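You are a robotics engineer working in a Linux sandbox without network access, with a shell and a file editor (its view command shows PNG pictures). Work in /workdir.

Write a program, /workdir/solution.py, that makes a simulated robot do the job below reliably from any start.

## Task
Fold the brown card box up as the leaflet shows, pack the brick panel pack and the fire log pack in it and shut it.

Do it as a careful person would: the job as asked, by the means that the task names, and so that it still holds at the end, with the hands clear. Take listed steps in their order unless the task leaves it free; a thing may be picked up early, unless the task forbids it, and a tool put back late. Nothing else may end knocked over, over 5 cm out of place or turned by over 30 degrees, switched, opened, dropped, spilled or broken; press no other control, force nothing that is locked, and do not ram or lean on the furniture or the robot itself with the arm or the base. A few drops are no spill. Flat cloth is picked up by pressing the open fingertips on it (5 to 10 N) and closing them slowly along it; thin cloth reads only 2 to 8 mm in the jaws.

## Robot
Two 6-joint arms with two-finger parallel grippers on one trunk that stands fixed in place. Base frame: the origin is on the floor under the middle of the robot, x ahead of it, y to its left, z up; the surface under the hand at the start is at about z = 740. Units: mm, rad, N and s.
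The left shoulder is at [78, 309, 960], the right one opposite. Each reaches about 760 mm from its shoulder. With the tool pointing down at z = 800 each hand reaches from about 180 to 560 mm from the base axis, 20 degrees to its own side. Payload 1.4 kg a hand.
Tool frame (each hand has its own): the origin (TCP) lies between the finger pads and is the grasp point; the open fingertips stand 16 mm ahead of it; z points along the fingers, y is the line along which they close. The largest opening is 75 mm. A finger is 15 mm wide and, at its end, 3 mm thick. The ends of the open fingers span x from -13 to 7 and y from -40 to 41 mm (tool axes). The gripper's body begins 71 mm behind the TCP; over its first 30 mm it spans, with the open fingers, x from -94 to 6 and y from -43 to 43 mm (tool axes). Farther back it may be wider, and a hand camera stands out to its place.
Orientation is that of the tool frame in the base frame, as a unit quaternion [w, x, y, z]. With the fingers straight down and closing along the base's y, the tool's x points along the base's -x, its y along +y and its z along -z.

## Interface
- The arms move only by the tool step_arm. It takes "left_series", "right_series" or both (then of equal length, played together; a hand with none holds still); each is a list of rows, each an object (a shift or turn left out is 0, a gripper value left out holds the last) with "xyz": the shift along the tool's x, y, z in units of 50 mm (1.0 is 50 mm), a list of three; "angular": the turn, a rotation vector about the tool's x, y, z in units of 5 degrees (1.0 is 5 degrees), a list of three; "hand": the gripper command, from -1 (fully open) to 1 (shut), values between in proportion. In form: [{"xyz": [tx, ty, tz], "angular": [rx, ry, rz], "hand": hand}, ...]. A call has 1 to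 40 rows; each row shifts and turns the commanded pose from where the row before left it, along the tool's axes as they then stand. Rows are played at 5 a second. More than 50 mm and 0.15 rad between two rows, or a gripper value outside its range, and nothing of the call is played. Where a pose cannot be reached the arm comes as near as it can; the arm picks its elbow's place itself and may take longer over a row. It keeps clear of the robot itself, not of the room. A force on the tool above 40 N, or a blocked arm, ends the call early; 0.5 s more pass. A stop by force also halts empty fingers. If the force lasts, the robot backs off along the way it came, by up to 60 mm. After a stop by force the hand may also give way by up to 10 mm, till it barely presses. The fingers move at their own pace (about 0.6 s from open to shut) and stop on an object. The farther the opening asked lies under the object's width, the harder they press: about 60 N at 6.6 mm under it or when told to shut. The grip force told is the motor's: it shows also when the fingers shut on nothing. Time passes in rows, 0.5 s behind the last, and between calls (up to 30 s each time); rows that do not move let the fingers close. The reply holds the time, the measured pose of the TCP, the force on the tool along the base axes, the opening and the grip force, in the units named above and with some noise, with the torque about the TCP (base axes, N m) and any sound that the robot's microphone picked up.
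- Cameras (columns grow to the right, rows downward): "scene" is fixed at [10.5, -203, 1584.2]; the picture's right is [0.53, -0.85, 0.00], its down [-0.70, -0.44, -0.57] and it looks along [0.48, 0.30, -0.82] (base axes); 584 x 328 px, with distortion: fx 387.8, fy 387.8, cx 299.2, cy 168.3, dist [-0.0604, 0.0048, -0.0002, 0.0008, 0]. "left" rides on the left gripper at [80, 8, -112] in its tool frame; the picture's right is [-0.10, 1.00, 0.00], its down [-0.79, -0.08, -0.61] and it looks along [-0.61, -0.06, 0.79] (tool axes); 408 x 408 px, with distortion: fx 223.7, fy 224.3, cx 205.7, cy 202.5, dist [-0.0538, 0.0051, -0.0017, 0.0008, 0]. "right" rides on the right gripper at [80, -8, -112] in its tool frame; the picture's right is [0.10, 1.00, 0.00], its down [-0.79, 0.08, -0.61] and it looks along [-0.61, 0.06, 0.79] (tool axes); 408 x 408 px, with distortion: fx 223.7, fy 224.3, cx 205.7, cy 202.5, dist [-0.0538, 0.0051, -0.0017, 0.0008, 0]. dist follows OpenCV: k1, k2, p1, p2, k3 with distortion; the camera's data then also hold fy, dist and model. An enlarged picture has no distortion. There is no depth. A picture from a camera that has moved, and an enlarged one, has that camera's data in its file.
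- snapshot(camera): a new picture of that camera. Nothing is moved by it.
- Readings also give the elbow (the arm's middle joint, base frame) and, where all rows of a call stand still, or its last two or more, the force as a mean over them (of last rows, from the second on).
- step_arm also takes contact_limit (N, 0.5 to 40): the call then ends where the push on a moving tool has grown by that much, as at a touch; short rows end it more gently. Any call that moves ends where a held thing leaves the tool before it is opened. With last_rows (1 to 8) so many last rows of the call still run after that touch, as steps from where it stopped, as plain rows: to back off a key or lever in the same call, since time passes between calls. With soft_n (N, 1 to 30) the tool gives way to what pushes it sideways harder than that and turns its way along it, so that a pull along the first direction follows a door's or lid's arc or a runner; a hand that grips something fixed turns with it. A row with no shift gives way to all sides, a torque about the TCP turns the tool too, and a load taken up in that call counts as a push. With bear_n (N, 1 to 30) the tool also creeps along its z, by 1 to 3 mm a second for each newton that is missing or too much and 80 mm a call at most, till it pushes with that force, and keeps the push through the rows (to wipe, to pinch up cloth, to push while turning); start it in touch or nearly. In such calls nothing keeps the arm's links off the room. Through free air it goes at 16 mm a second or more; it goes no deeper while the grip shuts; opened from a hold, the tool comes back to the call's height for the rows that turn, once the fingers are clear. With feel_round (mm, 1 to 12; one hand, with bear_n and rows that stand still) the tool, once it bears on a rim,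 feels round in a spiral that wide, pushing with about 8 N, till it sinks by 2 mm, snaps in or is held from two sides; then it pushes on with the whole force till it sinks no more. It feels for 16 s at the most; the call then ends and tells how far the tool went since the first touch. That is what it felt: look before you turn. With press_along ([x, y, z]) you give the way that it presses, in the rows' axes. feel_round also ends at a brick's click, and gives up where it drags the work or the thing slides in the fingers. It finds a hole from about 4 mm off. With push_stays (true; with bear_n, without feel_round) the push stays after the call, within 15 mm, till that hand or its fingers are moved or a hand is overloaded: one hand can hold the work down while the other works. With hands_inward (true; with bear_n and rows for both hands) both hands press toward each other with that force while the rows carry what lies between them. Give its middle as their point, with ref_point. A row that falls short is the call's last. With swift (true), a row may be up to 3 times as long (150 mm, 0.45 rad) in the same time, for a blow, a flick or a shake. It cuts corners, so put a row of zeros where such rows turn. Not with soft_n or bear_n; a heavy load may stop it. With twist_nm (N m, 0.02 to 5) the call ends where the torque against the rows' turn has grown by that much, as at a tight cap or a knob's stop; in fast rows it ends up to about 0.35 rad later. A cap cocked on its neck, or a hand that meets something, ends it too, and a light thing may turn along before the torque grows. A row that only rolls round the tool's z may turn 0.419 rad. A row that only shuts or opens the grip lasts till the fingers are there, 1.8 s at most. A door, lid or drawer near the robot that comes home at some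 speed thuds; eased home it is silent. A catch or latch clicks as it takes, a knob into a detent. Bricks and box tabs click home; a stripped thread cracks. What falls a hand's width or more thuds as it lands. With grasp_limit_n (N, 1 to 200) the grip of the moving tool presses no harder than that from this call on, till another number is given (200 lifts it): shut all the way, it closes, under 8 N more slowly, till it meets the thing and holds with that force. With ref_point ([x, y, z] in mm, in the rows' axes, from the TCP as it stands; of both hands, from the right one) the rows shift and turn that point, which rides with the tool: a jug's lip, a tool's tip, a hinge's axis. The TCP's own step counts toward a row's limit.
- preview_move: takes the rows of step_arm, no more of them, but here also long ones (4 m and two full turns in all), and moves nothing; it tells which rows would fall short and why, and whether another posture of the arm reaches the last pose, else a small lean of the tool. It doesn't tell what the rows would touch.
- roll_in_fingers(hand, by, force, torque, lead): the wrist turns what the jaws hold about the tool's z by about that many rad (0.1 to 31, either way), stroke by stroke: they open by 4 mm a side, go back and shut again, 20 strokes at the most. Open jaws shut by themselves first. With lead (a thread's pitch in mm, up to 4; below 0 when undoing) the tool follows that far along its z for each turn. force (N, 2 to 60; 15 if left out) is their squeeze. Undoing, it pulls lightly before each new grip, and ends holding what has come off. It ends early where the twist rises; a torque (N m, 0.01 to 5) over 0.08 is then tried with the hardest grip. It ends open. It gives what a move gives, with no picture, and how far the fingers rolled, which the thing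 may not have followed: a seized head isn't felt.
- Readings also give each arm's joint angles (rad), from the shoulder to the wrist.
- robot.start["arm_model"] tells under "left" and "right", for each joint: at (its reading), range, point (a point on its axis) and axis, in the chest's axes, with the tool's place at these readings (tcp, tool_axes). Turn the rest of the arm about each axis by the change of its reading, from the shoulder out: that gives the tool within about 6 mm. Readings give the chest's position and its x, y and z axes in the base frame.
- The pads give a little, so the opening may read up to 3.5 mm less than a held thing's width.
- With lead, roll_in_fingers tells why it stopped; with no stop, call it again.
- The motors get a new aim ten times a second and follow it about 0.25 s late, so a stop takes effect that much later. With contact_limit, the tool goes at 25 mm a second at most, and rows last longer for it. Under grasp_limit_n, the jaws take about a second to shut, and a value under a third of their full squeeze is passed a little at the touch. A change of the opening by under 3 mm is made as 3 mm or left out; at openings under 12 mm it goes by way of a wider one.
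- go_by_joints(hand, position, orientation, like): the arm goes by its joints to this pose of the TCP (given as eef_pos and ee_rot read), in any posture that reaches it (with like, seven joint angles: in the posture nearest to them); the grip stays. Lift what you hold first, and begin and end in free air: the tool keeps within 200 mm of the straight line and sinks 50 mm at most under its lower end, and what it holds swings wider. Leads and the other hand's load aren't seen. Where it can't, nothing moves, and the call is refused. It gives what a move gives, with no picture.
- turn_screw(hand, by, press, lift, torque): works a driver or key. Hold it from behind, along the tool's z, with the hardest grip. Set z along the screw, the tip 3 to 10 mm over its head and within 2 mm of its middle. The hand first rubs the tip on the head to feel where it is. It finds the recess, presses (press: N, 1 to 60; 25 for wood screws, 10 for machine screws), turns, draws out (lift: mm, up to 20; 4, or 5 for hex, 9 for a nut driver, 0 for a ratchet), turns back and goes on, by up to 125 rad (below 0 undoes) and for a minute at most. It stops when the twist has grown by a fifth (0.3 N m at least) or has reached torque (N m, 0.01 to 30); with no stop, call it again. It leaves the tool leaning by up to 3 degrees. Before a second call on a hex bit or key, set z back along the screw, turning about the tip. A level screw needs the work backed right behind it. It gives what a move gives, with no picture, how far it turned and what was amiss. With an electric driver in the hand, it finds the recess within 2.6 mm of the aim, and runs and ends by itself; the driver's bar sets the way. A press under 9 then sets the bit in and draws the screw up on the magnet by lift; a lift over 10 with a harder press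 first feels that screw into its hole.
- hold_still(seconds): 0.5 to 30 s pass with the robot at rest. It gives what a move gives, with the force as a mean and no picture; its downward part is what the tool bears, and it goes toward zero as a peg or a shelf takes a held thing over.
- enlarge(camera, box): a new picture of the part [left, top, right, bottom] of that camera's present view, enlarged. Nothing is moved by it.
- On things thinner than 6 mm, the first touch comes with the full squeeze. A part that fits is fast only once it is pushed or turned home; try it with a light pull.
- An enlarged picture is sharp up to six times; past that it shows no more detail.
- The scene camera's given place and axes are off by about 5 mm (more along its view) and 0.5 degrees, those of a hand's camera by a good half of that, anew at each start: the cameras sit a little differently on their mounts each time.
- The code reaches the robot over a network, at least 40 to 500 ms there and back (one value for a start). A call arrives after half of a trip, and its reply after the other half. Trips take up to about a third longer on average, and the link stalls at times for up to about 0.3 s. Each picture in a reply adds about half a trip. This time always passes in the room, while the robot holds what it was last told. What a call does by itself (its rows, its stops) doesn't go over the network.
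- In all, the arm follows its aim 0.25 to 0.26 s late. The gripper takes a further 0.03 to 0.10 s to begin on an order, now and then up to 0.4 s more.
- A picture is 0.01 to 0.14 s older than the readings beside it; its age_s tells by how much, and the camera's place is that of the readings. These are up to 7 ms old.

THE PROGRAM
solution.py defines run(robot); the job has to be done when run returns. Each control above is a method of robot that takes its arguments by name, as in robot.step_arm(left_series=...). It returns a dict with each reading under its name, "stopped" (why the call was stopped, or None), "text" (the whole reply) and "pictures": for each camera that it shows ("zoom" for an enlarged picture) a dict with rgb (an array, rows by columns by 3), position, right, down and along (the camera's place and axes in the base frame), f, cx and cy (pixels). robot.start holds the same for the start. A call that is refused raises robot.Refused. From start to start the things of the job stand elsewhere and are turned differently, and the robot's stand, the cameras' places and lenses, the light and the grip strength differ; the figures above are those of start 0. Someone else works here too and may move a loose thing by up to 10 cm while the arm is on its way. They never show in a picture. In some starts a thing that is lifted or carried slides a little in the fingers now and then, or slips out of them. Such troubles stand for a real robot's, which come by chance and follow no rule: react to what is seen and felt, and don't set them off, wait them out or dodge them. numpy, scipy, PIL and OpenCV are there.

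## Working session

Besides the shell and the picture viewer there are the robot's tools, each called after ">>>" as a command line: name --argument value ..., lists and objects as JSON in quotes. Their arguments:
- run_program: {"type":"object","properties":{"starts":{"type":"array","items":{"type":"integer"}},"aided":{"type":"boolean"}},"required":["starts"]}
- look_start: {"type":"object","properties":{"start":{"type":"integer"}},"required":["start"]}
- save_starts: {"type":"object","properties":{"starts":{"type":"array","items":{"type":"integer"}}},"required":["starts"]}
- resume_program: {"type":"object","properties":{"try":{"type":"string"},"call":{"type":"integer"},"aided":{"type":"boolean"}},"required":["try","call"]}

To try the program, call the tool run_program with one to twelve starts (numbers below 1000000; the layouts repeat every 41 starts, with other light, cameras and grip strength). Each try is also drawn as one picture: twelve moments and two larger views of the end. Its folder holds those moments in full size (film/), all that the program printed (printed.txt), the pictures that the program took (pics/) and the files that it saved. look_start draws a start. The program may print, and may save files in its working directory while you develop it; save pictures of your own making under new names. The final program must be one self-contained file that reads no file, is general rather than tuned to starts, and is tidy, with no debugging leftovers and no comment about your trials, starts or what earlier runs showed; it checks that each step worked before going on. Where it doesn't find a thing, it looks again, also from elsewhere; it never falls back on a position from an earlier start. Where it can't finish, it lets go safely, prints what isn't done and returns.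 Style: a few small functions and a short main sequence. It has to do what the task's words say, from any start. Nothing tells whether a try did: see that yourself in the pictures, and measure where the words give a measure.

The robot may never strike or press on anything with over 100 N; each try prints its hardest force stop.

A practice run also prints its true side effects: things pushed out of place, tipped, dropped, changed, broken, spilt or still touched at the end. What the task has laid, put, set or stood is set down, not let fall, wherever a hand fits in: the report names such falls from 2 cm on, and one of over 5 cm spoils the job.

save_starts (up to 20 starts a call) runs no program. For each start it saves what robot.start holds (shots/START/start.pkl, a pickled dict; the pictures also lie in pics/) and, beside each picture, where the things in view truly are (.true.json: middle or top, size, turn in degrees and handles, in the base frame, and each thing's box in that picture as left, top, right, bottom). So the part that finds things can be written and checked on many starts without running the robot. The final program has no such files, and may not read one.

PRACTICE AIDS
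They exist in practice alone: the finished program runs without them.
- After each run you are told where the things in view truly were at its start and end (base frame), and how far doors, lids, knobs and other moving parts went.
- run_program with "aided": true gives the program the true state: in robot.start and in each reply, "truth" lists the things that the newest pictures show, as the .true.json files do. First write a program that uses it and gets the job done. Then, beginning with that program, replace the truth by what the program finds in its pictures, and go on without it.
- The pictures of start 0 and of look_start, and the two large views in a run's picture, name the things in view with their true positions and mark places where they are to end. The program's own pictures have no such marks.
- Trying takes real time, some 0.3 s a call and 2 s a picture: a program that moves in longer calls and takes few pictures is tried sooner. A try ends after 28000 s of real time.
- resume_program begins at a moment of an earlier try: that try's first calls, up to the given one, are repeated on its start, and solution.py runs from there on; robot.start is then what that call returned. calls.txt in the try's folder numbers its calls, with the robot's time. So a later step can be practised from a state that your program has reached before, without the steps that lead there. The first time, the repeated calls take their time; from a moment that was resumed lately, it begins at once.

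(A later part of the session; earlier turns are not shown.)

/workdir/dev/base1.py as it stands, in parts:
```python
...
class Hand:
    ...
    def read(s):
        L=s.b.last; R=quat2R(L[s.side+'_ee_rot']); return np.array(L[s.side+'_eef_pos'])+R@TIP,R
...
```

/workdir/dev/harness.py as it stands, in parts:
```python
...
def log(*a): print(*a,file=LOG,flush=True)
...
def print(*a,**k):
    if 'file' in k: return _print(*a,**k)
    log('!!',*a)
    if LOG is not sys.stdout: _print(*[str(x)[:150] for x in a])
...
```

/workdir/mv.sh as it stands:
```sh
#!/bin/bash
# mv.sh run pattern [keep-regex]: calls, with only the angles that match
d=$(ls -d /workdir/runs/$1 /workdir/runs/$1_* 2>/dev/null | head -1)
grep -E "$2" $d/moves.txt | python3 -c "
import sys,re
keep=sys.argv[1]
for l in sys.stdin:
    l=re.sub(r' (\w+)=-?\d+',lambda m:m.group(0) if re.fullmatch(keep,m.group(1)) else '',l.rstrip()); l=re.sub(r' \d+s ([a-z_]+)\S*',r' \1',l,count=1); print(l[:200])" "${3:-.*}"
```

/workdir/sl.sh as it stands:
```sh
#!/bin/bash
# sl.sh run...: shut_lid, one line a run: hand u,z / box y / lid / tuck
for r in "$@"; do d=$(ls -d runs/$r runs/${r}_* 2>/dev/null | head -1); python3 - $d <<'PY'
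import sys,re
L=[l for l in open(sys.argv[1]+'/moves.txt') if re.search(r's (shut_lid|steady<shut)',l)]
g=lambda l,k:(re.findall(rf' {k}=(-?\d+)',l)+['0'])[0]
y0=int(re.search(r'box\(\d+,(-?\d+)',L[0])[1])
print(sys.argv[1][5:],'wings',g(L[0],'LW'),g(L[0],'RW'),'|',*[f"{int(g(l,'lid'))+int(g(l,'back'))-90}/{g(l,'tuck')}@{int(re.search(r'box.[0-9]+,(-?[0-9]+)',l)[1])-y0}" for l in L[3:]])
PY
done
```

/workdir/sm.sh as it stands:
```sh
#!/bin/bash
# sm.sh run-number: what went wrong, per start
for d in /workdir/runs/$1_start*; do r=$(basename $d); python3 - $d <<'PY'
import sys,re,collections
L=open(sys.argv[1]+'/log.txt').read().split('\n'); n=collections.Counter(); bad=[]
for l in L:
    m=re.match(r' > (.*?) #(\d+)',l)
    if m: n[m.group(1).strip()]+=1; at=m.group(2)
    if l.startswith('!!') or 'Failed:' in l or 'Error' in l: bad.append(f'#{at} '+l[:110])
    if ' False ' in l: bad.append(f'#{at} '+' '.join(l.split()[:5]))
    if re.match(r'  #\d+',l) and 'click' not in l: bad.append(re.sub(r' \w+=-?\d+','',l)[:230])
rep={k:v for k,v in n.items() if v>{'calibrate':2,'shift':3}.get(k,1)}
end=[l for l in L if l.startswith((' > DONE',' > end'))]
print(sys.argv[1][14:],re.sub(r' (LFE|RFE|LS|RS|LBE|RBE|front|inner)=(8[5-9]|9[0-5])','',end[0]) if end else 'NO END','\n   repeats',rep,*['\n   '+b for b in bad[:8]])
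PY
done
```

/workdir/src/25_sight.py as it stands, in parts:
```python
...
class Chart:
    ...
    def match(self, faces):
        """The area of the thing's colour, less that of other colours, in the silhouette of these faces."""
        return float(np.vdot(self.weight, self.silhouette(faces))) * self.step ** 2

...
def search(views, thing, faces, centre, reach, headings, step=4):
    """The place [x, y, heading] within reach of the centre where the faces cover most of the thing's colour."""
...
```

>>> run_program --starts '[4,11,12,14,15,16]' --aided true

```text
start 4: the program ran to its end; ended at 1805 s after 895 calls; force stops 0; side effects: none; picture: runs/083_start4/film.png
truly, at the start (base frame, mm): brown card box middle [333.0, 20.0, 741.0], turned -105.0 degrees; brick panel pack middle [416.0, -205.0, 748.0], turned -81.0 degrees; brown card box inside top [335.0, 19.0, 743.0], turned -105.0 degrees; fire log pack middle [683.0, -135.0, 748.0], turned -118.0 degrees; brass tie rod middle [505.0, -259.0, 836.0], turned 90.0 degrees; brown card box left side middle [359.0, 118.0, 741.0], turned to -0.0 degrees (shut 90.0, open 0.0); brown card box left front ear middle [272.0, 141.0, 741.0], turned to -0.0 degrees (shut 90.0, open 0.0); brown card box front wall middle [246.0, 43.0, 741.0], turned to -0.0 degrees (shut 90.0, open 0.0); brown card box wall top middle [218.0, 50.0, 741.0], turned to -0.0 degrees (shut 90.0, open 0.0); brown card box right back ear middle [393.0, -102.0, 741.0], turned to 0.0 degrees (shut 90.0, open 0.0); brown card box left back ear middle [446.0, 95.0, 741.0], turned to 0.0 degrees (shut 90.0, open 0.0); brown card box inner wall middle [191.0, 58.0, 741.0], turned to -0.0 degrees (shut 90.0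, open 0.0); brown card box right lid wing middle [481.0, -114.0, 741.0], turned to 0.0 degrees (shut 90.0, open 0.0); brown card box back wall middle [420.0, -3.0, 741.0], turned to -0.0 degrees (shut 90.0, open 0.0); brown card box right side middle [307.0, -79.0, 741.0], turned to -0.0 degrees (shut 90.0, open 0.0); brown card box right front ear middle [220.0, -56.0, 741.0], turned to -0.0 degrees (shut 90.0, open 0.0)
truly, at the end (base frame, mm): brown card box wall top middle [370.0, -82.0, 792.0], turned to 91.1 degrees (shut 90.0, open 0.0); brass tie rod middle [505.0, -259.0, 836.0], turned 90.0 degrees; brown card box front wall middle [370.0, -85.0, 767.0], turned to 89.4 degrees (shut 90.0, open 0.0); brown card box inner wall middle [370.0, -78.0, 767.0], turned to 88.1 degrees (shut 90.0, open 0.0); brown card box lid flap middle [370.0, -73.0, 765.0], turned to 84.2 degrees (shut 90.0, open 0.0); brown card box lid middle [369.0, -13.0, 789.0], turned to 95.4 degrees (shut 90.0, open 0.0); brown card box left lid wing middle [298.0, -16.0, 770.0], turned to 91.3 degrees (shut 90.0, open 0.0); brown card box left side middle [293.0, -21.0, 767.0], turned to 90.1 degrees (shut 90.0, open 0.0); brown card box back wall middle [369.0, 45.0, 767.0], turned to 87.7 degrees (shut 90.0, open 0.0); brown card box right side middle [446.0, -20.0, 767.0], turned to 89.8 degrees (shut 90.0, open 0.0); stair tread middle [482.0, -370.0, 773.0], turned 96.0 degrees; stair tread middle [603.0, -257.0, 773.0], turned 84.0 degrees; stair tread middle [546.0, -368.0, 773.0], turned 95.0 degrees
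truly, parts that move: brown card box left side turns from 90 (shut) to 0 (open) degrees: -0 at the start, -0 to 158.1 on the way, 90.1 at the end; brown card box left front ear turns from 90 (shut) to 0 (open) degrees: -0 at the start, -69 to 150.5 on the way, 89.6 at the end; brown card box front wall turns from 90 (shut) to 0 (open) degrees: -0 at the start, -0 to 90.6 on the way, 89.4 at the end; brown card box wall top turns from 90 (shut) to 0 (open) degrees: -0 at the start, -0 to 98.5 on the way, 91.1 at the end; brown card box right back ear turns from 90 (shut) to 0 (open) degrees: 0 at the start, -25 to 159.7 on the way, 89.5 at the end; brown card box left back ear turns from 90 (shut) to 0 (open) degrees: 0 at the start, -69 to 162.5 on the way, 89.6 at the end; brown card box inner wall turns from 90 (shut) to 0 (open) degrees: -0 at the start, -0.3 to 100.3 on the way, 88.1 at the end; brown card box right lid wing turns from 90 (shut) to 0 (open) degrees: 0 at the start, 0 to 153.6 on the way, 88 at the end

start 11: the program ran to its end; ended at 1672 s after 883 calls; force stops 0; side effects: none; picture: runs/083_start11/film.png
truly, at the start (base frame, mm): brown card box middle [421.0, 23.0, 741.0], turned -110.0 degrees; brick panel pack middle [457.0, -202.0, 748.0], turned 163.0 degrees; brown card box inside top [422.0, 23.0, 743.0], turned -110.0 degrees; fire log pack middle [694.0, -187.0, 748.0], turned 62.0 degrees; brass tie rod middle [555.0, -359.0, 836.0], turned 90.0 degrees; brown card box left front ear middle [371.0, 150.0, 741.0], turned to -0.0 degrees (shut 90.0, open 0.0); stair tread middle [532.0, -470.0, 773.0], turned 96.0 degrees; brown card box left side middle [456.0, 119.0, 741.0], turned to -0.0 degrees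 (shut 90.0, open 0.0); stair tread middle [596.0, -468.0, 773.0], turned 95.0 degrees
truly, at the end (base frame, mm): brown card box wall top middle [364.0, -127.0, 792.0], turned to 90.6 degrees (shut 90.0, open 0.0); brown card box lid middle [363.0, -58.0, 790.0], turned to 95.0 degrees (shut 90.0, open 0.0); brown card box front wall middle [364.0, -130.0, 767.0], turned to 89.4 degrees (shut 90.0, open 0.0); brown card box inner wall middle [364.0, -123.0, 767.0], turned to 88.6 degrees (shut 90.0, open 0.0); brown card box lid flap middle [364.0, -118.0, 766.0], turned to 84.7 degrees (shut 90.0, open 0.0); brown card box left lid wing middle [291.0, -61.0, 771.0], turned to 88.5 degrees (shut 90.0, open 0.0); brown card box left side middle [287.0, -66.0, 767.0], turned to 89.7 degrees (shut 90.0, open 0.0); brown card box right side middle [440.0, -64.0, 767.0], turned to 90.0 degrees (shut 90.0, open 0.0); brown card box back wall middle [362.0, 0.0, 767.0], turned to 87.7 degrees (shut 90.0, open 0.0); brass tie rod middle [555.0, -359.0, 836.0], turned 90.0 degrees
truly, parts that move: brown card box left front ear turns from 90 (shut) to 0 (open) degrees: -0 at the start, -27.9 to 150.4 on the way, 89.6 at the end; brown card box left side turns from 90 (shut) to 0 (open) degrees: -0 at the start, -0 to 146.8 on the way, 89.7 at the end; brown card box right side turns from 90 (shut) to 0 (open) degrees: -0 at the start, -0 to 147.2 on the way, 90 at the end; brown card box right front ear turns from 90 (shut) to 0 (open) degrees: -0 at the start, -29.4 to 149.8 on the way, 89.6 at the end; brown card box right back ear turns from 90 (shut) to 0 (open) degrees: 0 at the start, -29.3 to 155.7 on the way, 89.5 at the end; brown card box front wall turns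 from 90 (shut) to 0 (open) degrees: -0 at the start, -0.1 to 90.5 on the way, 89.4 at the end; brown card box wall top turns from 90 (shut) to 0 (open) degrees: -0 at the start, -0 to 98.6 on the way, 90.6 at the end; brown card box inner wall turns from 90 (shut) to 0 (open) degrees: -0 at the start, -0.9 to 109.6 on the way, 88.6 at the end

start 12: the program ran to its end; ended at 1804 s after 872 calls; force stops 0; side effects: none; picture: runs/083_start12/film.png
truly, at the start (base frame, mm): brown card box middle [431.0, 138.0, 741.0], turned -92.0 degrees; brick panel pack middle [534.0, -63.0, 748.0], turned -72.0 degrees; brown card box inside top [433.0, 138.0, 743.0], turned -92.0 degrees; fire log pack middle [677.0, -37.0, 748.0], turned 92.0 degrees; brown card box front wall middle [341.0, 141.0, 741.0], turned to -0.0 degrees (shut 90.0, open 0.0); brown card box wall top middle [313.0, 142.0, 741.0], turned to -0.0 degrees (shut 90.0, open 0.0); brown card box left front ear middle [345.0, 243.0, 741.0], turned to -0.0 degrees (shut 90.0, open 0.0); brown card box inner wall middle [284.0, 144.0, 741.0], turned to -0.0 degrees (shut 90.0, open 0.0); brown card box left side middle [435.0, 240.0, 741.0], turned to -0.0 degrees (shut 90.0, open 0.0); brown card box right front ear middle [337.0, 39.0, 741.0], turned to -0.0 degrees (shut 90.0, open 0.0); brown card box right side middle [427.0, 36.0, 741.0], turned to -0.0 degrees (shut 90.0, open 0.0); brown card box back wall middle [521.0, 134.0, 741.0], turned to -0.0 degrees (shut 90.0, open 0.0); brown card box left back ear middle [524.0, 236.0, 741.0], turned to 0.0 degrees (shut 90.0, open 0.0); stair tread middle [483.0, -643.0, 773.0], turned -94.0 degrees; stair tread middle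 [482.0, -320.0, 773.0], turned 96.0 degrees; brown card box right back ear middle [516.0, 32.0, 741.0], turned to 0.0 degrees (shut 90.0, open 0.0)
truly, at the end (base frame, mm): brown card box wall top middle [376.0, -29.0, 792.0], turned to 92.7 degrees (shut 90.0, open 0.0); brass tie rod middle [505.0, -209.0, 836.0], turned 90.0 degrees; brown card box front wall middle [376.0, -32.0, 767.0], turned to 89.5 degrees (shut 90.0, open 0.0); brown card box inner wall middle [376.0, -25.0, 767.0], turned to 86.5 degrees (shut 90.0, open 0.0); brown card box lid flap middle [376.0, -21.0, 765.0], turned to 84.3 degrees (shut 90.0, open 0.0); brown card box lid middle [377.0, 39.0, 789.0], turned to 95.4 degrees (shut 90.0, open 0.0); brown card box left lid wing middle [306.0, 38.0, 770.0], turned to 95.1 degrees (shut 90.0, open 0.0); brown card box left side middle [300.0, 32.0, 767.0], turned to 89.8 degrees (shut 90.0, open 0.0); brown card box back wall middle [377.0, 97.0, 767.0], turned to 87.7 degrees (shut 90.0, open 0.0); brown card box right side middle [453.0, 32.0, 767.0], turned to 89.8 degrees (shut 90.0, open 0.0); stair tread middle [482.0, -320.0, 773.0], turned 96.0 degrees; stair tread middle [603.0, -207.0, 773.0], turned 84.0 degrees; stair tread middle [546.0, -318.0, 773.0], turned 95.0 degrees
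truly, parts that move: brown card box front wall turns from 90 (shut) to 0 (open) degrees: -0 at the start, -0.1 to 90.5 on the way, 89.5 at the end; brown card box wall top turns from 90 (shut) to 0 (open) degrees: -0 at the start, -0 to 98.5 on the way, 92.7 at the end; brown card box left front ear turns from 90 (shut) to 0 (open) degrees: -0 at the start, -32.6 to 149.6 on the way, 89.6 at the end; brown card box inner wall turns from 90 (shut) to 0 (open) degrees: -0 at the start, -0 to 105.9 on the way, 86.5 at the end; brown card box left side turns from 90 (shut) to 0 (open) degrees: -0 at the start, -0 to 147.9 on the way, 89.8 at the end; brown card box right front ear turns from 90 (shut) to 0 (open) degrees: -0 at the start, -28.1 to 150.2 on the way, 89.6 at the end; brown card box right side turns from 90 (shut) to 0 (open) degrees: -0 at the start, -0 to 146.9 on the way, 89.8 at the end; brown card box back wall turns from 90 (shut) to 0 (open) degrees: -0 at the start, -3 to 90.7 on the way, 87.7 at the end

start 14: the program ran to its end; ended at 1914 s after 958 calls; force stops 0; side effects: none; picture: runs/083_start14/film.png
truly, at the start (base frame, mm): brown card box middle [404.0, 96.0, 741.0], turned -101.0 degrees; brick panel pack middle [444.0, -140.0, 748.0], turned 90.0 degrees; brown card box inside top [405.0, 96.0, 743.0], turned -101.0 degrees; fire log pack middle [669.0, -101.0, 748.0], turned -167.0 degrees; brown card box front wall middle [315.0, 113.0, 741.0], turned to -0.0 degrees (shut 90.0, open 0.0); brown card box wall top middle [287.0, 119.0, 741.0], turned to -0.0 degrees (shut 90.0, open 0.0); brown card box inner wall middle [259.0, 124.0, 741.0], turned to -0.0 degrees (shut 90.0, open 0.0); brown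 card box right front ear middle [296.0, 13.0, 741.0], turned to -0.0 degrees (shut 90.0, open 0.0); brown card box left front ear middle [335.0, 213.0, 741.0], turned to -0.0 degrees (shut 90.0, open 0.0); brown card box right side middle [384.0, -4.0, 741.0], turned to -0.0 degrees (shut 90.0, open 0.0); brown card box left side middle [423.0, 196.0, 741.0], turned to -0.0 degrees (shut 90.0, open 0.0); brown card box back wall middle [492.0, 79.0, 741.0], turned to -0.0 degrees (shut 90.0, open 0.0); brown card box right back ear middle [472.0, -21.0, 741.0], turned to 0.0 degrees (shut 90.0, open 0.0); brass tie rod middle [555.0, -258.0, 836.0], turned 90.0 degrees; brown card box left back ear middle [511.0, 179.0, 741.0], turned to 0.0 degrees (shut 90.0, open 0.0); brown card box lid middle [575.0, 62.0, 741.0], turned to -0.0 degrees (shut 90.0, open 0.0)
truly, at the end (base frame, mm): brown card box wall top middle [374.0, -81.0, 793.0], turned to 90.5 degrees (shut 90.0, open 0.0); brown card box front wall middle [374.0, -84.0, 767.0], turned to 89.4 degrees (shut 90.0, open 0.0); brown card box inner wall middle [374.0, -77.0, 767.0], turned to 88.7 degrees (shut 90.0, open 0.0); brown card box lid flap middle [374.0, -72.0, 766.0], turned to 84.5 degrees (shut 90.0, open 0.0); brown card box lid middle [374.0, -13.0, 789.0], turned to 95.2 degrees (shut 90.0, open 0.0); brown card box left lid wing middle [303.0, -14.0, 771.0], turned to 92.9 degrees (shut 90.0, open 0.0); brown card box left side middle [297.0, -19.0, 767.0], turned to 89.7 degrees (shut 90.0, open 0.0); brass tie rod middle [555.0, -258.0, 836.0], turned 90.0 degrees; brown card box back wall middle [374.0, 46.0, 767.0], turned to 87.7 degrees (shut 90.0, open 0.0); brown card box right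 side middle [450.0, -20.0, 767.0], turned to 89.8 degrees (shut 90.0, open 0.0); stair tread middle [533.0, -370.0, 773.0], turned 96.0 degrees
truly, parts that move: brown card box front wall turns from 90 (shut) to 0 (open) degrees: -0 at the start, -0.1 to 90.5 on the way, 89.4 at the end; brown card box wall top turns from 90 (shut) to 0 (open) degrees: -0 at the start, -0 to 98.4 on the way, 90.5 at the end; brown card box inner wall turns from 90 (shut) to 0 (open) degrees: -0 at the start, -0 to 101.7 on the way, 88.7 at the end; brown card box right front ear turns from 90 (shut) to 0 (open) degrees: -0 at the start, -30.5 to 150.3 on the way, 89.6 at the end; brown card box left front ear turns from 90 (shut) to 0 (open) degrees: -0 at the start, -43.2 to 149 on the way, 89.6 at the end; brown card box right side turns from 90 (shut) to 0 (open) degrees: -0 at the start, -0 to 147.4 on the way, 89.8 at the end; brown card box left side turns from 90 (shut) to 0 (open) degrees: -0 at the start, -0 to 150.7 on the way, 89.7 at the end; brown card box back wall turns from 90 (shut) to 0 (open) degrees: -0 at the start, -1.8 to 90.7 on the way, 87.7 at the end

start 15: the program ran to its end; ended at 1584 s after 852 calls; force stops 0; side effects: none; picture: runs/083_start15/film.png
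truly, at the start (base frame, mm): brown card box middle [445.0, 90.0, 741.0], turned -96.0 degrees; brick panel pack middle [510.0, -155.0, 748.0], turned 36.0 degrees; brown card box inside top [447.0, 90.0, 743.0], turned -96.0 degrees; fire log pack middle [645.0, -121.0, 748.0], turned -85.0 degrees; brass tie rod middle [505.0, -308.0, 836.0], turned 90.0 degrees; stair tread middle [483.0, -420.0, 773.0], turned 96.0 degrees; brown card box left front ear middle [367.0, 201.0, 741.0], turned to -0.0 degrees (shut 90.0, open 0.0); stair tread middle [546.0, -418.0, 773.0], turned 95.0 degrees; brown card box left side middle [456.0, 191.0, 741.0], turned to -0.0 degrees (shut 90.0, open 0.0); stair tread middle [484.0, -742.0, 773.0], turned -94.0 degrees; stair floor board middle [575.0, -580.0, 771.0], turned -90.0 degrees; stair tread middle [611.0, -421.0, 773.0], turned 90.0 degrees; brown card box left back ear middle [545.0, 182.0, 741.0], turned to 0.0 degrees (shut 90.0, open 0.0)
truly, at the end (base frame, mm): brown card box wall top middle [368.0, -129.0, 792.0], turned to 92.6 degrees (shut 90.0, open 0.0); brown card box lid middle [368.0, -61.0, 789.0], turned to 95.4 degrees (shut 90.0, open 0.0); brown card box front wall middle [368.0, -133.0, 767.0], turned to 89.5 degrees (shut 90.0, open 0.0); brown card box inner wall middle [368.0, -125.0, 767.0], turned to 86.6 degrees (shut 90.0, open 0.0); brown card box lid flap middle [368.0, -121.0, 765.0], turned to 84.3 degrees (shut 90.0, open 0.0); brown card box left lid wing middle [297.0, -63.0, 770.0], turned to 92.9 degrees (shut 90.0, open 0.0); brown card box left side middle [292.0, -68.0, 767.0], turned to 89.8 degrees (shut 90.0, open 0.0); brass tie rod middle [505.0, -308.0, 836.0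], turned 90.0 degrees; brown card box right side middle [445.0, -69.0, 767.0], turned to 89.9 degrees (shut 90.0, open 0.0); brown card box back wall middle [369.0, -3.0, 767.0], turned to 87.7 degrees (shut 90.0, open 0.0); stair tread middle [483.0, -420.0, 773.0], turned 96.0 degrees; stair tread middle [603.0, -307.0, 773.0], turned 84.0 degrees
truly, parts that move: brown card box left front ear turns from 90 (shut) to 0 (open) degrees: -0 at the start, -31.9 to 149.7 on the way, 89.6 at the end; brown card box left side turns from 90 (shut) to 0 (open) degrees: -0 at the start, -0 to 147.7 on the way, 89.8 at the end; brown card box left back ear turns from 90 (shut) to 0 (open) degrees: 0 at the start, -31.8 to 162.8 on the way, 89.5 at the end; brown card box right front ear turns from 90 (shut) to 0 (open) degrees: -0 at the start, -49.8 to 149.5 on the way, 89.6 at the end; brown card box right side turns from 90 (shut) to 0 (open) degrees: -0 at the start, -0 to 152.5 on the way, 89.9 at the end; brown card box right back ear turns from 90 (shut) to 0 (open) degrees: 0 at the start, -49.8 to 156.8 on the way, 89.7 at the end; brown card box wall top turns from 90 (shut) to 0 (open) degrees: -0 at the start, -0 to 98.5 on the way, 92.6 at the end; brown card box front wall turns from 90 (shut) to 0 (open) degrees: -0 at the start, -0 to 90.6 on the way, 89.5 at the end

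start 16: the program ran to its end; ended at 1632 s after 854 calls; force stops 0; side effects: none; picture: runs/083_start16/film.png
truly, at the start (base frame, mm): brown card box middle [451.0, 217.0, 741.0], turned -86.0 degrees; brick panel pack middle [535.0, -29.0, 748.0], turned 166.0 degrees; brown card box inside top [453.0, 217.0, 743.0], turned -86.0 degrees; fire log pack middle [683.0, 38.0, 748.0], turned 38.0 degrees; brown card box inner wall middle [304.0, 208.0, 741.0], turned to -0.0 degrees (shut 90.0, open 0.0); brown card box wall top middle [333.0, 209.0, 741.0], turned to -0.0 degrees (shut 90.0, open 0.0); brown card box front wall middle [361.0, 211.0, 741.0], turned to -0.0 degrees (shut 90.0, open 0.0); brown card box left front ear middle [355.0, 313.0, 741.0], turned to -0.0 degrees (shut 90.0, open 0.0); brown card box left side middle [445.0, 319.0, 741.0], turned to -0.0 degrees (shut 90.0, open 0.0); brown card box right front ear middle [368.0, 109.0, 741.0], turned to -0.0 degrees (shut 90.0, open 0.0); stair tread middle [483.0, -592.0, 773.0], turned -94.0 degrees; stair tread middle [483.0, -270.0, 773.0], turned 96.0 degrees; stair floor board middle [575.0, -430.0, 771.0], turned -90.0 degrees; brown card box right side middle [458.0, 115.0, 741.0], turned to -0.0 degrees (shut 90.0, open 0.0); stair tread middle [546.0, -268.0, 773.0], turned 95.0 degrees; brown card box back wall middle [541.0, 223.0, 741.0], turned to -0.0 degrees (shut 90.0, open 0.0)
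truly, at the end (base frame, mm): brass tie rod middle [505.0, -158.0, 836.0], turned 90.0 degrees; brown card box wall top middle [376.0, -31.0, 793.0], turned to 90.4 degrees (shut 90.0, open 0.0); brown card box front wall middle [376.0, -34.0, 767.0], turned to 89.4 degrees (shut 90.0, open 0.0); brown card box inner wall middle [376.0, -27.0, 767.0], turned to 88.8 degrees (shut 90.0, open 0.0); brown card box lid flap middle [376.0, -22.0, 766.0], turned to 84.9 degrees (shut 90.0, open 0.0); brown card box lid middle [375.0, 38.0, 790.0], turned to 94.8 degrees (shut 90.0, open 0.0); brown card box left lid wing middle [302.0, 35.0, 771.0], turned to 88.0 degrees (shut 90.0, open 0.0); brown card box left side middle [299.0, 30.0, 767.0], turned to 89.7 degrees (shut 90.0, open 0.0); brown card box back wall middle [375.0, 96.0, 767.0], turned to 87.7 degrees (shut 90.0, open 0.0); brown card box right side middle [452.0, 31.0, 767.0], turned to 89.7 degrees (shut 90.0, open 0.0); stair tread middle [483.0, -270.0, 773.0], turned 96.0 degrees; stair tread middle [603.0, -157.0, 773.0], turned 84.0 degrees; stair tread middle [546.0, -268.0, 773.0], turned 95.0 degrees
truly, parts that move: brown card box inner wall turns from 90 (shut) to 0 (open) degrees: -0 at the start, -0 to 100.7 on the way, 88.8 at the end; brown card box wall top turns from 90 (shut) to 0 (open) degrees: -0 at the start, -0 to 98.4 on the way, 90.4 at the end; brown card box front wall turns from 90 (shut) to 0 (open) degrees: -0 at the start, -0 to 90.6 on the way, 89.4 at the end; brown card box left front ear turns from 90 (shut) to 0 (open) degrees: -0 at the start, -34.4 to 149.9 on the way, 89.6 at the end; brown card box left side turns from 90 (shut) to 0 (open) degrees: -0 at the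 start, -0 to 148.3 on the way, 89.7 at the end; brown card box right front ear turns from 90 (shut) to 0 (open) degrees: -0 at the start, -29.1 to 150.3 on the way, 89.6 at the end; brown card box right side turns from 90 (shut) to 0 (open) degrees: -0 at the start, -0 to 147.1 on the way, 89.7 at the end; brown card box back wall turns from 90 (shut) to 0 (open) degrees: -0 at the start, -1.6 to 90.7 on the way, 87.7 at the end
```

```bash
cd /workdir; ./sm.sh 083; ./sl.sh 083_start4 083_start11 083_start12 083_start14 083_start15 083_start16; for s in 4 11 12 14 15 16; do grep -c click runs/083_start$s/moves.txt; done
```

```text
083_start11  > DONE #883 box(363,-65;91) back=88 LW=88 lid=95 RW=92 top=91 tuck=85 
   repeats {'lift right side': 2, 'shift': 4, 'lift front': 2, 'lift_front': 2}
083_start12  > DONE #872 box(377,32;90) back=88 LW=95 lid=95 RW=89 top=93 tuck=84 
   repeats {'lift right side': 2, 'lift right wing': 2, 'fold_wing right': 2}
083_start14  > DONE #958 box(374,-20;90) back=88 LW=93 lid=95 RW=90 top=90 tuck=84 
   repeats {'slide_pack fire log pack': 2, 'drag': 2, 'lift right side': 2, 'lift right wing': 5, 'fold_wing right': 3}
083_start15  > DONE #852 box(368,-68;90) back=88 LW=93 lid=95 RW=89 top=93 tuck=84 
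   repeats {'slide_pack fire log pack': 2}
083_start16  > DONE #854 box(375,31;91) back=88 LW=88 lid=95 RW=88 top=90 tuck=85 
   repeats {'drag': 2, 'lift right side': 2, 'lift right wing': 2, 'fold_wing right': 2}
083_start4  > DONE #895 box(369,-20;90) back=88 LW=91 lid=95 RW=88 top=91 tuck=84 
   repeats {'slide_pack brick panel pack': 3, 'drag': 2, 'lift right side': 2, 'lift right wing': 2, 'fold_wing right': 2} 
   #72 pack v8 bric False 0.33 
   #86 pack v10 bric False 0.34
083_start4 wings 92 88 | 12/56@0 33/56@0 47/56@0 57/56@0 55/55@-4 55/54@-5 60/54@-5 60/54@-6 60/69@-6 63/72@0 64/90@0 64/110@0 71/112@0 73/110@1 77/94@2 92/86@2 94/84@2 93/84@2
083_start11 wings 89 93 | 11/50@-1 29/50@-1 42/50@-1 52/50@-1 52/50@-2 52/50@-3 56/50@-4 56/50@-4 56/80@-4 59/85@0 60/97@0 60/117@0 67/119@0 69/119@0 74/94@1 88/88@1 93/85@2 93/85@2
083_start12 wings 96 89 | 12/56@0 33/56@0 46/56@0 56/56@0 57/56@-1 57/56@-2 62/56@-3 62/56@-3 62/61@-3 64/68@-2 66/80@2 67/98@3 73/98@4 78/94@6 81/93@6 93/85@6 93/85@6 93/84@5
083_start14 wings 94 90 | 11/56@0 29/56@0 43/56@0 53/56@0 52/56@-4 52/56@-5 57/56@-5 57/56@-6 57/70@-7 61/75@-3 63/85@1 63/103@1 69/106@1 76/94@5 77/94@5 91/87@5 93/85@5 93/84@5
083_start15 wings 94 89 | 11/53@0 30/53@0 42/53@0 52/53@0 52/53@-3 52/53@-3 57/53@-3 57/53@-3 58/72@-3 60/77@1 62/90@3 62/109@3 68/111@3 73/110@4 75/94@5 92/85@5 94/84@5 93/84@5
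083_start16 wings 88 88 | 12/55@0 31/55@0 45/55@0 55/55@0 56/55@-1 56/55@-1 62/55@-1 62/55@-1 60/65@-3 63/71@0 63/84@1 64/103@1 70/107@2 76/97@5 77/94@5 91/87@5 93/85@5 93/85@5
1
1
1
1
1
1
```

View /workdir/runs/083_start12/film.png

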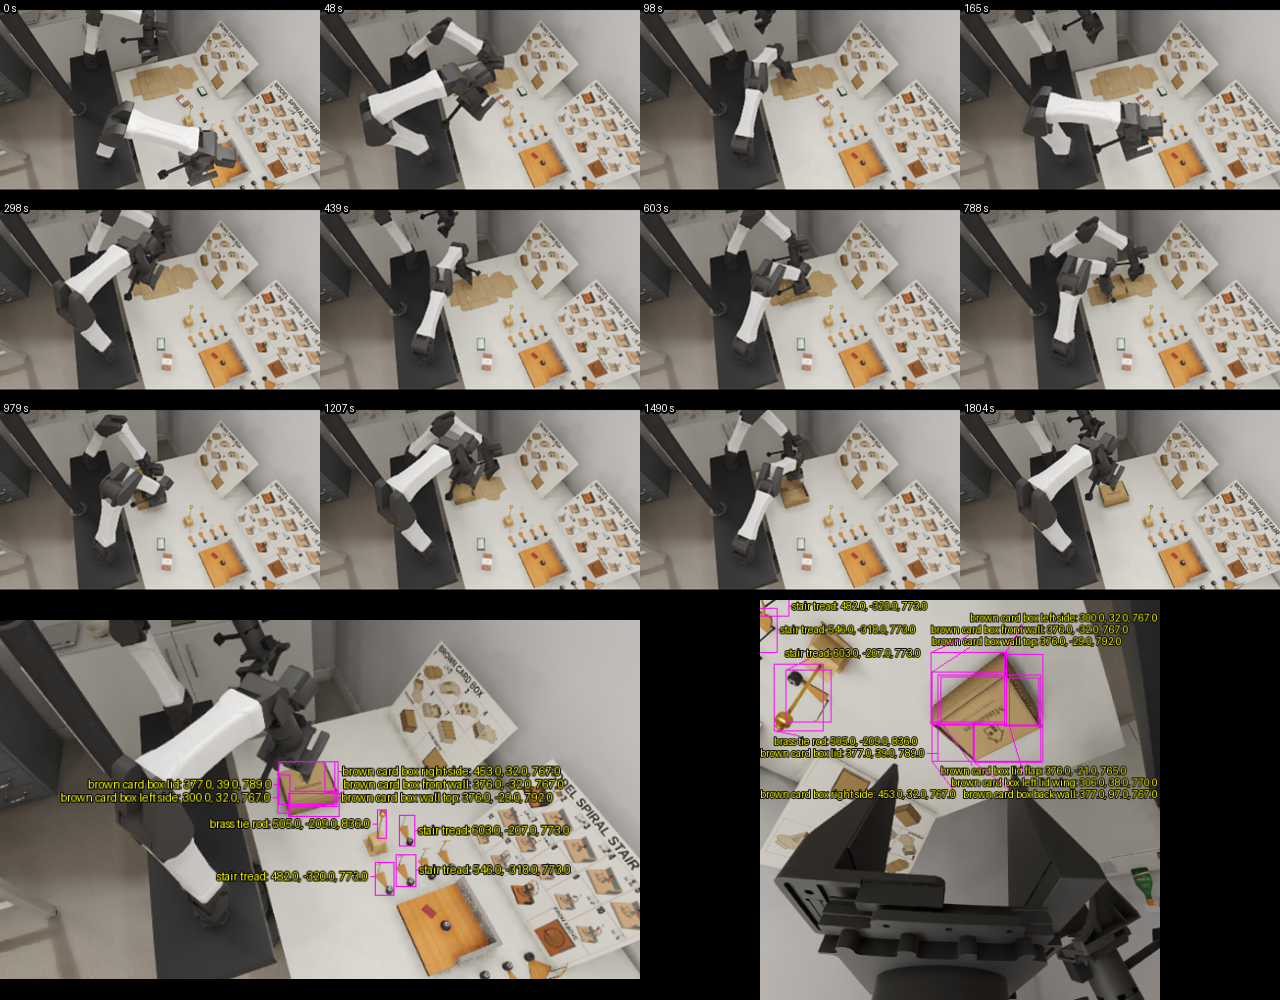

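```bash
cd /workdir; for s in 14 12 16 4 11 15; do echo "-- $s"; grep -E '^ > (lift|fold_side|fold_wing) ?(right|left)?|box v' runs/083_start$s/log.txt | grep -E -A1 'right side|right wing|left wing|left side|fold_wing' | grep -v '^--' | python3 -c "
import sys,re
o=[]
for l in sys.stdin:
    m=re.match(r' > (lift|fold_side|fold_wing) (.*?) #(\d+)',l)
    if m:
        k={'right right side':'RS','right side':'RS','left side':'LS','right wing':'RW','left wing':'LW'}
        n=m.group(2); key=('R' if 'right' in n else 'L')+('W' if 'wing' in l.split('#')[0] else 'S')
        a=re.search(rf' {key}=(-?\d+)',l); o.append(f\"{m.group(1)[:4]}{key}#{m.group(3)}={a and a.group(1)}\")
print(' '.join(o))"; done; cat lifts.sh
```

```text
-- 14
liftRS#253=None liftRS#267=18 foldRS#280=87 liftLS#309=23 foldLS#319=89 liftRW#622=None liftRW#635=None liftRW#648=None foldRW#657=None liftRW#679=2 foldRW#688=2 liftRW#711=47 foldRW#719=90 liftLW#744=22 foldLW#753=94
-- 12
liftRS#237=None liftRS#252=31 foldRS#266=87 liftLS#294=26 foldLS#304=88 liftRW#595=2 foldRW#604=2 liftRW#628=39 foldRW#639=91 liftLW#664=12 foldLW#676=96
-- 16
liftRS#239=None liftRS#254=20 foldRS#265=87 liftLS#285=18 foldLS#296=88 liftRW#585=4 foldRW#592=7 liftRW#615=41 foldRW#623=90 liftLW#653=26 foldLW#664=88
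-- 4
liftRS#267=None liftRS#280=17 foldRS#290=86 liftLS#318=26 foldLS#329=93 liftRW#615=4 foldRW#626=4 liftRW#653=56 foldRW#660=91 liftLW#687=46 foldLW#697=92
-- 11
liftRS#251=None liftRS#267=23 foldRS#278=87 liftLS#301=29 foldLS#311=87 liftRW#629=42 foldRW#641=93 liftLW#670=20 foldLW#679=89
-- 15
liftRS#267=22 foldRS#280=89 liftLS#307=25 foldLS#320=88 liftRW#615=17 foldRW#622=91 liftLW#645=47 foldLW#656=94
#!/bin/bash
# per lift: tip error e after each call, and the angles at the end
for d in runs/$1*; do echo $d; python3 - $d <<'P'
import sys,re
L=open(sys.argv[1]+'/moves.txt').read().split('\n'); cur=[]
for l in L:
    w=l.split()
    if len(w)>2 and w[2].startswith('lift<'):
        m=re.search(r' ([LR])\[([^\]]*)\] e\[([^\]]*)\]',l); cur.append((w[0],m.group(1),m.group(2),m.group(3),w[2],l))
    elif cur:
        a=re.findall(r'(LS|RS|LW|RW|tuck|front)=(\d+)',cur[-1][5]); b=dict(re.findall(r'(LS|RS|LW|RW|tuck|front)=(\d+)',cur[0][5]))
        print(cur[0][0],cur[0][1],cur[0][4].split('<')[-1],' '.join('('+' '.join(c[2].split()[(0 if 'front' in c[4] or 'tuck' in c[4] else 1)::(2 if 'front' in c[4] or 'tuck' in c[4] else 1)])+')' for c in cur),[f'{k}={v}' for k,v in a if b.get(k)!=v]); cur=[]
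P
done
```

```bash
cd /workdir; ./mv.sh 083_start14 '^#(24[0-9]|25[0-9]|26[0-7]) ' 'RS' | cut -c1-130; echo;  ./mv.sh 083_start14 '^#(6[1-4][0-9]|67[0-9]|70[0-9]|71[01]) ' 'RW|lid|back' | grep -E ' lift ' | cut -c1-130
```

```text
#240 settle L[-0.3 31.5 10.6] e[-0.3 -0.5 -1.3] w0.0 box(391,9;-1)
#241 settle L[1.4 31.2 13.9] e[1.4 -0.8 2.] w0.0 box(391,9;-1)
#242 settle L[0.6 31.6 13.] e[0.6 -0.4 1.1] w0.0 box(391,9;-1)
#243 settle L[-1.3 32.7 10.8] e[-1.3 0.7 -1.1] w0.0 box(391,9;-1)
#244 hold L[-8.4 38.4 -0.6] e[-8.4 6.4 -5.4] w0.0 box(391,9;-1)
#245 travel R[6. -115.8 84.7] e[-0.3 -1.4 -0.3] w40.5 box(391,9;-1)
#246 go R[5.8 -115.5 7.5] e[-0.5 -1.1 -0.3] w40.5 box(391,9;-1)
#247 settle R[6.4 -113.6 7.5] e[0.2 0.7 -0.3] w40.5 box(391,9;-1)
#248 lift R[5.6 -116.1 0.8] e[-0.7 -1.7 -2.] w40.2 box(391,9;-1)
#249 lift R[7. -105.7 2.] e[0.8 1.6 1.2] w40.7 box(391,9;-1)
#250 lift R[6.8 -106.1 1.] e[0.6 1.3 0.1] w40.2 box(391,9;-1)
#251 lift R[8. -102.2 2.8] e[1.8 5.2 1.9] w41.2 box(391,9;-1)
#252 lift R[13.3 -76.6 24.3] e[7.1 29.6 12.9] w40.5 box(392,14;1)
#253 lift R[14.6 -93.7 35.9] e[1.2 0.9 -0.4] w40.5 box(392,14;1)
#254 rise R[17.8 -94.3 88.7] e[4.5 0.3 3.7] w40.5 box(392,14;1)
#255 travel R[9.2 -114.7 85.7] e[3. -0.4 0.7] w40.5 box(392,14;1)
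#256 go R[6.9 -115.8 6.9] e[0.7 -1.4 -0.9] w40.5 box(392,14;1)
#257 settle R[5.1 -115.3 4.7] e[-1.1 -1. -3.1] w40.5 box(392,14;1)
#258 settle R[9.1 -113.8 9.7] e[2.9 0.5 1.9] w40.5 box(392,14;1)
#259 settle R[4.7 -115.5 8.3] e[-1.5 -1.1 0.5] w40.5 box(392,14;1)
#260 settle R[4.1 -114.5 8.2] e[-2.2 -0.1 0.4] w40.5 box(392,14;1)
#261 lift R[5.6 -115.1 0.9] e[-0.6 -0.7 -2.] w40.2 box(392,14;1)
#262 lift R[7.9 -100.9 2.2] e[1.7 6.5 1.3] w40.7 box(392,14;1)
#263 lift R[7.9 -103.4 1.] e[1.7 3.9 0.1] w40.2 box(392,14;1)
#264 lift R[8.5 -98.1 3.] e[2.2 9.3 2.1] w41.2 box(392,14;1)
#265 lift R[9.6 -94.2 22.2] e[3.4 12.1 10.8] w41.2 box(392,15;1) RS=21
#266 lift R[8.8 -84.5 38.] e[2.6 14. 8.4] w41.2 box(392,15;1) RS=43
#267 lift R[11. -100.2 52.1] e[2.2 2.3 2.1] w40.5 box(392,15;1) RS=18

#617 lift R[186.1 -104.3 0.4] e[-2.9 -2.7 -2.6] w39.8 box(309,26;0)
#618 lift R[186.2 -93.1 1.1] e[-2.8 1.6 0.7] w40.2 box(309,26;0)
#619 lift R[186.2 -95.2 0.] e[-2.8 -0.5 -0.4] w39.8 box(309,26;0)
#620 lift R[186.5 -89.2 2.6] e[-2.5 5.5 2.2] w40.7 box(309,26;0)
#621 lift R[190.9 -44.6 31.9] e[1.9 49.1 22.7] w39.8 box(310,26;1)
#622 lift R[186.9 -66.1 42.7] e[-4. -3.4 -1.2] w39.8 box(310,26;1)
#630 lift R[187.7 -102.3 0.5] e[-1.3 -0.6 -2.6] w39.8 box(310,26;1)
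#631 lift R[188.3 -91.4 1.3] e[-0.7 3.3 0.8] w40.0 box(310,26;1)
#632 lift R[187.8 -92.2 0.] e[-1.1 2.5 -0.4] w39.8 box(310,26;1)
#633 lift R[188.7 -87.7 3.2] e[-0.2 6.9 2.8] w40.7 box(310,26;1)
#634 lift R[190.8 -44.9 34.7] e[1.9 48.8 25.4] w39.8 box(310,26;1)
#635 lift R[195.3 -63.3 54.] e[4.5 -0.4 7.3] w39.8 box(310,26;1)
#643 lift R[186.3 -103.4 0.2] e[-2.7 -1.8 -2.8] w39.8 box(310,26;1)
#644 lift R[186.6 -90.4 1.2] e[-2.3 4.3 1.] w40.0 box(310,26;1)
#645 lift R[187.5 -93.6 0.1] e[-1.5 1. -0.1] w39.8 box(310,26;1)
#646 lift R[186.8 -87. 2.5] e[-2.2 7.6 2.2] w40.7 box(310,26;1)
#647 lift R[189.1 -38.6 37.5] e[0.1 55.2 28.4] w39.8 box(310,26;1)
#648 lift R[189.1 -56.5 47.3] e[5.9 3.2 4.3] w39.8 box(310,26;1)
#674 lift R[188.3 -103.1 0.5] e[-1.4 -1.1 -2.8] w39.3 box(310,26;1)
#675 lift R[189.1 -93. 1.8] e[-0.7 2. 1.3] w39.8 box(310,26;1)
#676 lift R[188.6 -93.9 0.3] e[-1.1 1.1 -0.2] w39.6 box(310,26;1)
#677 lift R[189.3 -89.5 3.] e[-0.5 5.5 2.5] w40.5 box(310,26;1)
#678 lift R[191. -26.3 46.9] e[1.3 67.7 37.6] w39.6 box(310,26;1) RW=3
#679 lift R[176.4 -52.4 44.7] e[6.3 3.5 7.6] w39.6 box(310,26;1) RW=2
#705 lift R[188.5 -103.6 0.7] e[-1.4 -1.6 -2.6] w39.8 box(310,26;1) RW=2
#706 lift R[188.8 -93.1 1.4] e[-1.1 1.9 0.8] w40.0 box(310,26;1) RW=2
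#707 lift R[187.9 -95. -0.1] e[-2. 0.1 -0.8] w39.8 box(310,26;1) RW=2
#708 lift R[188.8 -89.5 3.5] e[-1.1 5.6 2.8] w40.7 box(310,26;1) RW=2
#709 lift R[191.3 -83.4 26.2] e[1.3 10.8 16.8] w40.7 box(311,26;1) RW=32
#710 lift R[191.4 -25.4 39.] e[1.5 57.7 8.9] w39.8 box(311,26;1) RW=50
#711 lift R[174.4 -51.6 38.1] e[4.5 3.6 9.] w39.8 box(311,26;1) RW=47
```

```bash
cd /workdir; grep -E '   box|calib| > ' runs/083_start14/log.txt | sed -E 's/ (LBE|LFE|RBE|RFE|LS|front|inner|top)=[-0-9]+( |$)/ /g' | cut -c1-110 | sed -n '1,60p'
```

```text
   box v1 0.81 d[-10.6   6.4   2. ] 
   calib v2 11 0.53 d[ 0.9 -0.7 -0.4] 
 > calibrate  #65 box(404,96;-11) 
 > survey  #80 box(404,96;-11) 
 > slide_pack brick panel pack #97 box(404,96;-11) 
 > slide_pack fire log pack #108 box(404,96;-11) 
 > slide_pack fire log pack #125 box(404,96;-11) 
   box v14 0.90 d[ 2.  -1.  -0.2] 
 > drag  #147 box(389,31;-3) 
   box v15 0.90 d[-0.4 -1.5 -0. ] 
 > drag  #168 box(391,9;-1) 
   box v16 0.90 d[ 0.5 -1.   0.2] 
   box v17 0.89 d[ 0.5 -1.   0.2] 
   calib v18 11 0.72 d[ 0.5 -0.2  0.2] 
 > calibrate  #237 box(391,9;-1) 
 > lift right side #253 box(392,14;1) 
 > lift right side #267 box(392,15;1) RS=18
 > fold_side right #280 box(392,15;1) RFE=-14 RS=87
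   box v19 0.89 d[ 1.5 -0.8 -0.3] RS=85/87
 > lift left side #309 box(393,14;1) RBE=-14 RS=87
 > fold_side left #319 box(393,14;1) LFE=-20 RBE=-14 RS=87
   box v20 0.87 d[ 1.  -1.8 -0.8] LS=85/89
 > fold_ear left back #341 box(393,13;0) LFE=-20 RBE=-14 RS=87
   box v21 0.88 d[ 1.5 -0.2 -0.3] LBE=82/83
 > fold_ear right back #368 box(392,12;0) LFE=-20 RBE=83 RS=86
   box v22 0.88 d[ 1.5  0.8 -0.3] RBE=84/83
 > fold_ear right front #394 box(392,12;0) LBE=83 LS=86 RFE=89 RS=86
   box v23 0.89 d[ 1.   0.3 -0.3] RFE=90/89
 > fold_ear left front #421 box(392,12;0) LBE=83 LS=86 RFE=89 RS=86
   box v24 0.89 d[ 1.  -0.2 -0.3] LFE=90/88
 > shift  #443 box(371,-22;90) LFE=88 RBE=83 RS=88
   box v25 0.89 d[-1. -0.  0.] front=1/0
 > lift front #468 box(371,-22;90) LBE=83 LS=86 RFE=89 RS=88 
 > lift_front  #469 box(371,-22;90) LBE=83 LS=86 RFE=89 RS=88 
   box v26 0.88 d[-1.  -0.  -0.2] front=24/22
 > roll_front  #501 box(371,-22;90) inner=37 LFE=90 RBE=82 RS=90 
 > lock_front  #518 box(367,-23;90) inner=97 LFE=90 RBE=82 RS=89 
   box v27 0.88 d[-1.5  1.  -0.2] front=88/90 top=90/82 inner=90/97
 > level_front  #536 box(367,-23;90) inner=89 LFE=90 RBE=82 RS=89 
   box v28 0.88 d[-0.5  0.5 -0.2] front=87/89
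 > shift  #554 box(309,26;0) inner=89 LFE=90 RBE=82 RS=90 
   box v29 0.89 d[ 1.5  0.5 -0.5] RBE=85/82
 > press_ear right #574 box(309,26;0) inner=89 LFE=90 RBE=95 RS=90 
   box v30 0.90 d[ 2.5  0.5 -0.5] RBE=96/95
 > press_ear left #598 box(309,26;0) inner=89 LFE=90 RBE=95 RS=90 
   box v31 0.89 d[ 2.   0.5 -0.5] LBE=92/96
 > lift right wing #622 box(310,26;1) inner=89 LFE=90 RBE=95 RS=90 
 > lift right wing #635 box(310,26;1) inner=89 LFE=90 RBE=95 RS=90 
 > lift right wing #648 box(310,26;1) inner=89 LFE=90 RBE=95 RS=90 
 > fold_wing right #657 box(310,26;1) inner=89 LFE=90 RBE=95 RS=90 
   box v32 0.89 d[ 1.5  1.5 -1. ] RW=3/0
 > lift right wing #679 box(310,26;1) inner=89 LFE=90 RBE=95 RS=90 RW=2 
 > fold_wing right #688 box(310,26;1) inner=89 LFE=90 RBE=95 RS=90 RW=2 
   box v33 0.90 d[ 1.5  0.5 -0.5] RW=5/2
 > lift right wing #711 box(311,26;1) inner=89 LFE=90 RBE=95 RS=90 RW=47 
 > fold_wing right #719 box(311,26;1) inner=89 LFE=90 RBE=95 RS=90 RW=90 
   box v34 0.89 d[ 1. -0. -1.] RW=89/90
 > lift left wing #744 box(311,26;1) inner=89 LFE=90 LW=22 RFE=90 RS=90 RW=90 
 > fold_wing left #753 box(311,26;1) inner=89 LFE=90 LW=94 RFE=90 RS=89 RW=90 
   box v35 0.89 d[ 0.5 -0.5  0. ] LW=92/94
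```

```bash
cd /workdir; cat > dev/liftstat.py <<'E'
import sys,re,glob,collections
S=collections.defaultdict(list)
for d in sorted(sum([glob.glob(f'runs/{p}*') for p in sys.argv[1:]],[])):
    try: L=open(d+'/log.txt').read().split('\n')
    except: continue
    prev={}
    for l in L:
        m=re.match(r' > lift (.*?) #(\d+)',l)
        if m:
            n=m.group(1); key={'right side':'RS','left side':'LS','right wing':'RW','left wing':'LW'}.get(n,n)
            a=re.search(rf' {key}=(-?\d+)',l); prev.setdefault(key,[]).append(int(a.group(1)) if a else 0)
    if prev: print(d[5:].ljust(12),*[f"{k}:{','.join(map(str,v))}".ljust(16) for k,v in prev.items()])
E
python3 dev/liftstat.py 06 07 08
```

```text
060_start9   :0,0            
064_start13  RW:25            LW:28            tuck:23         
065_start13  RW:42            LW:23            tuck:16         
066_start1   RS:5,50          LS:11            front:17        
066_start17  RS:27            LS:30            front:7,11       RW:0,0,0,0,0,0,0,0,0,0,0,0,0,0,0
066_start2   RS:19            LS:32            front:9,11,11,13 RW:4,52          LW:38            tuck:49         
067_start1   RS:32            LS:19            front:14        
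069_start17  RS:19            LS:24            front:19         RW:54            LW:0,4,53        tuck:47         
069_start3   RS:28            LS:0,27          front:18         RW:22            LW:0,45          tuck:47         
069_start6   RS:35            LS:23            front:20         RW:0,23          LW:6,50          tuck:46         
073_start10  RS:45            LS:23            front:20         RW:119           LW:10            tuck:16         
073_start17  RS:46            LS:21            front:18         RW:48            LW:64            tuck:19         
073_start5   RS:30            LS:33            front:11         RW:45            LW:45            tuck:22         
073_start7   RS:18            LS:40            front:15         RW:20            LW:44            tuck:33         
073_start9   RS:38            LS:43            front:24         RW:130           LW:29            tuck:46         
074_start0   RS:19            LS:15            front:8          RW:20            LW:21            tuck:30         
074_start11  RS:0,16          LS:25            front:20        
074_start13  RS:17            LS:19            front:15         RW:37            LW:17            tuck:16         
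074_start4   RS:23            LS:18            front:22         RW:50            LW:8,49          tuck:20         
074_start8   RS:0,22          LS:18            front:16         RW:39            LW:32            tuck:17         
083_start11  RS:0,23          LS:29            front:1,21       RW:42            LW:20            tuck:21         
083_start12  RS:0,31          LS:26            front:20         RW:2,39          LW:12            tuck:21         
083_start14  RS:0,18          LS:23            front:22         RW:0,0,0,2,47    LW:22            tuck:22         
083_start15  RS:22            LS:25            front:18         RW:17            LW:47            tuck:42         
083_start16  RS:0,20          LS:18            front:14         RW:4,41          LW:26            tuck:27         
083_start4   RS:0,17          LS:26            front:7          RW:4,56          LW:46            tuck:28         
```

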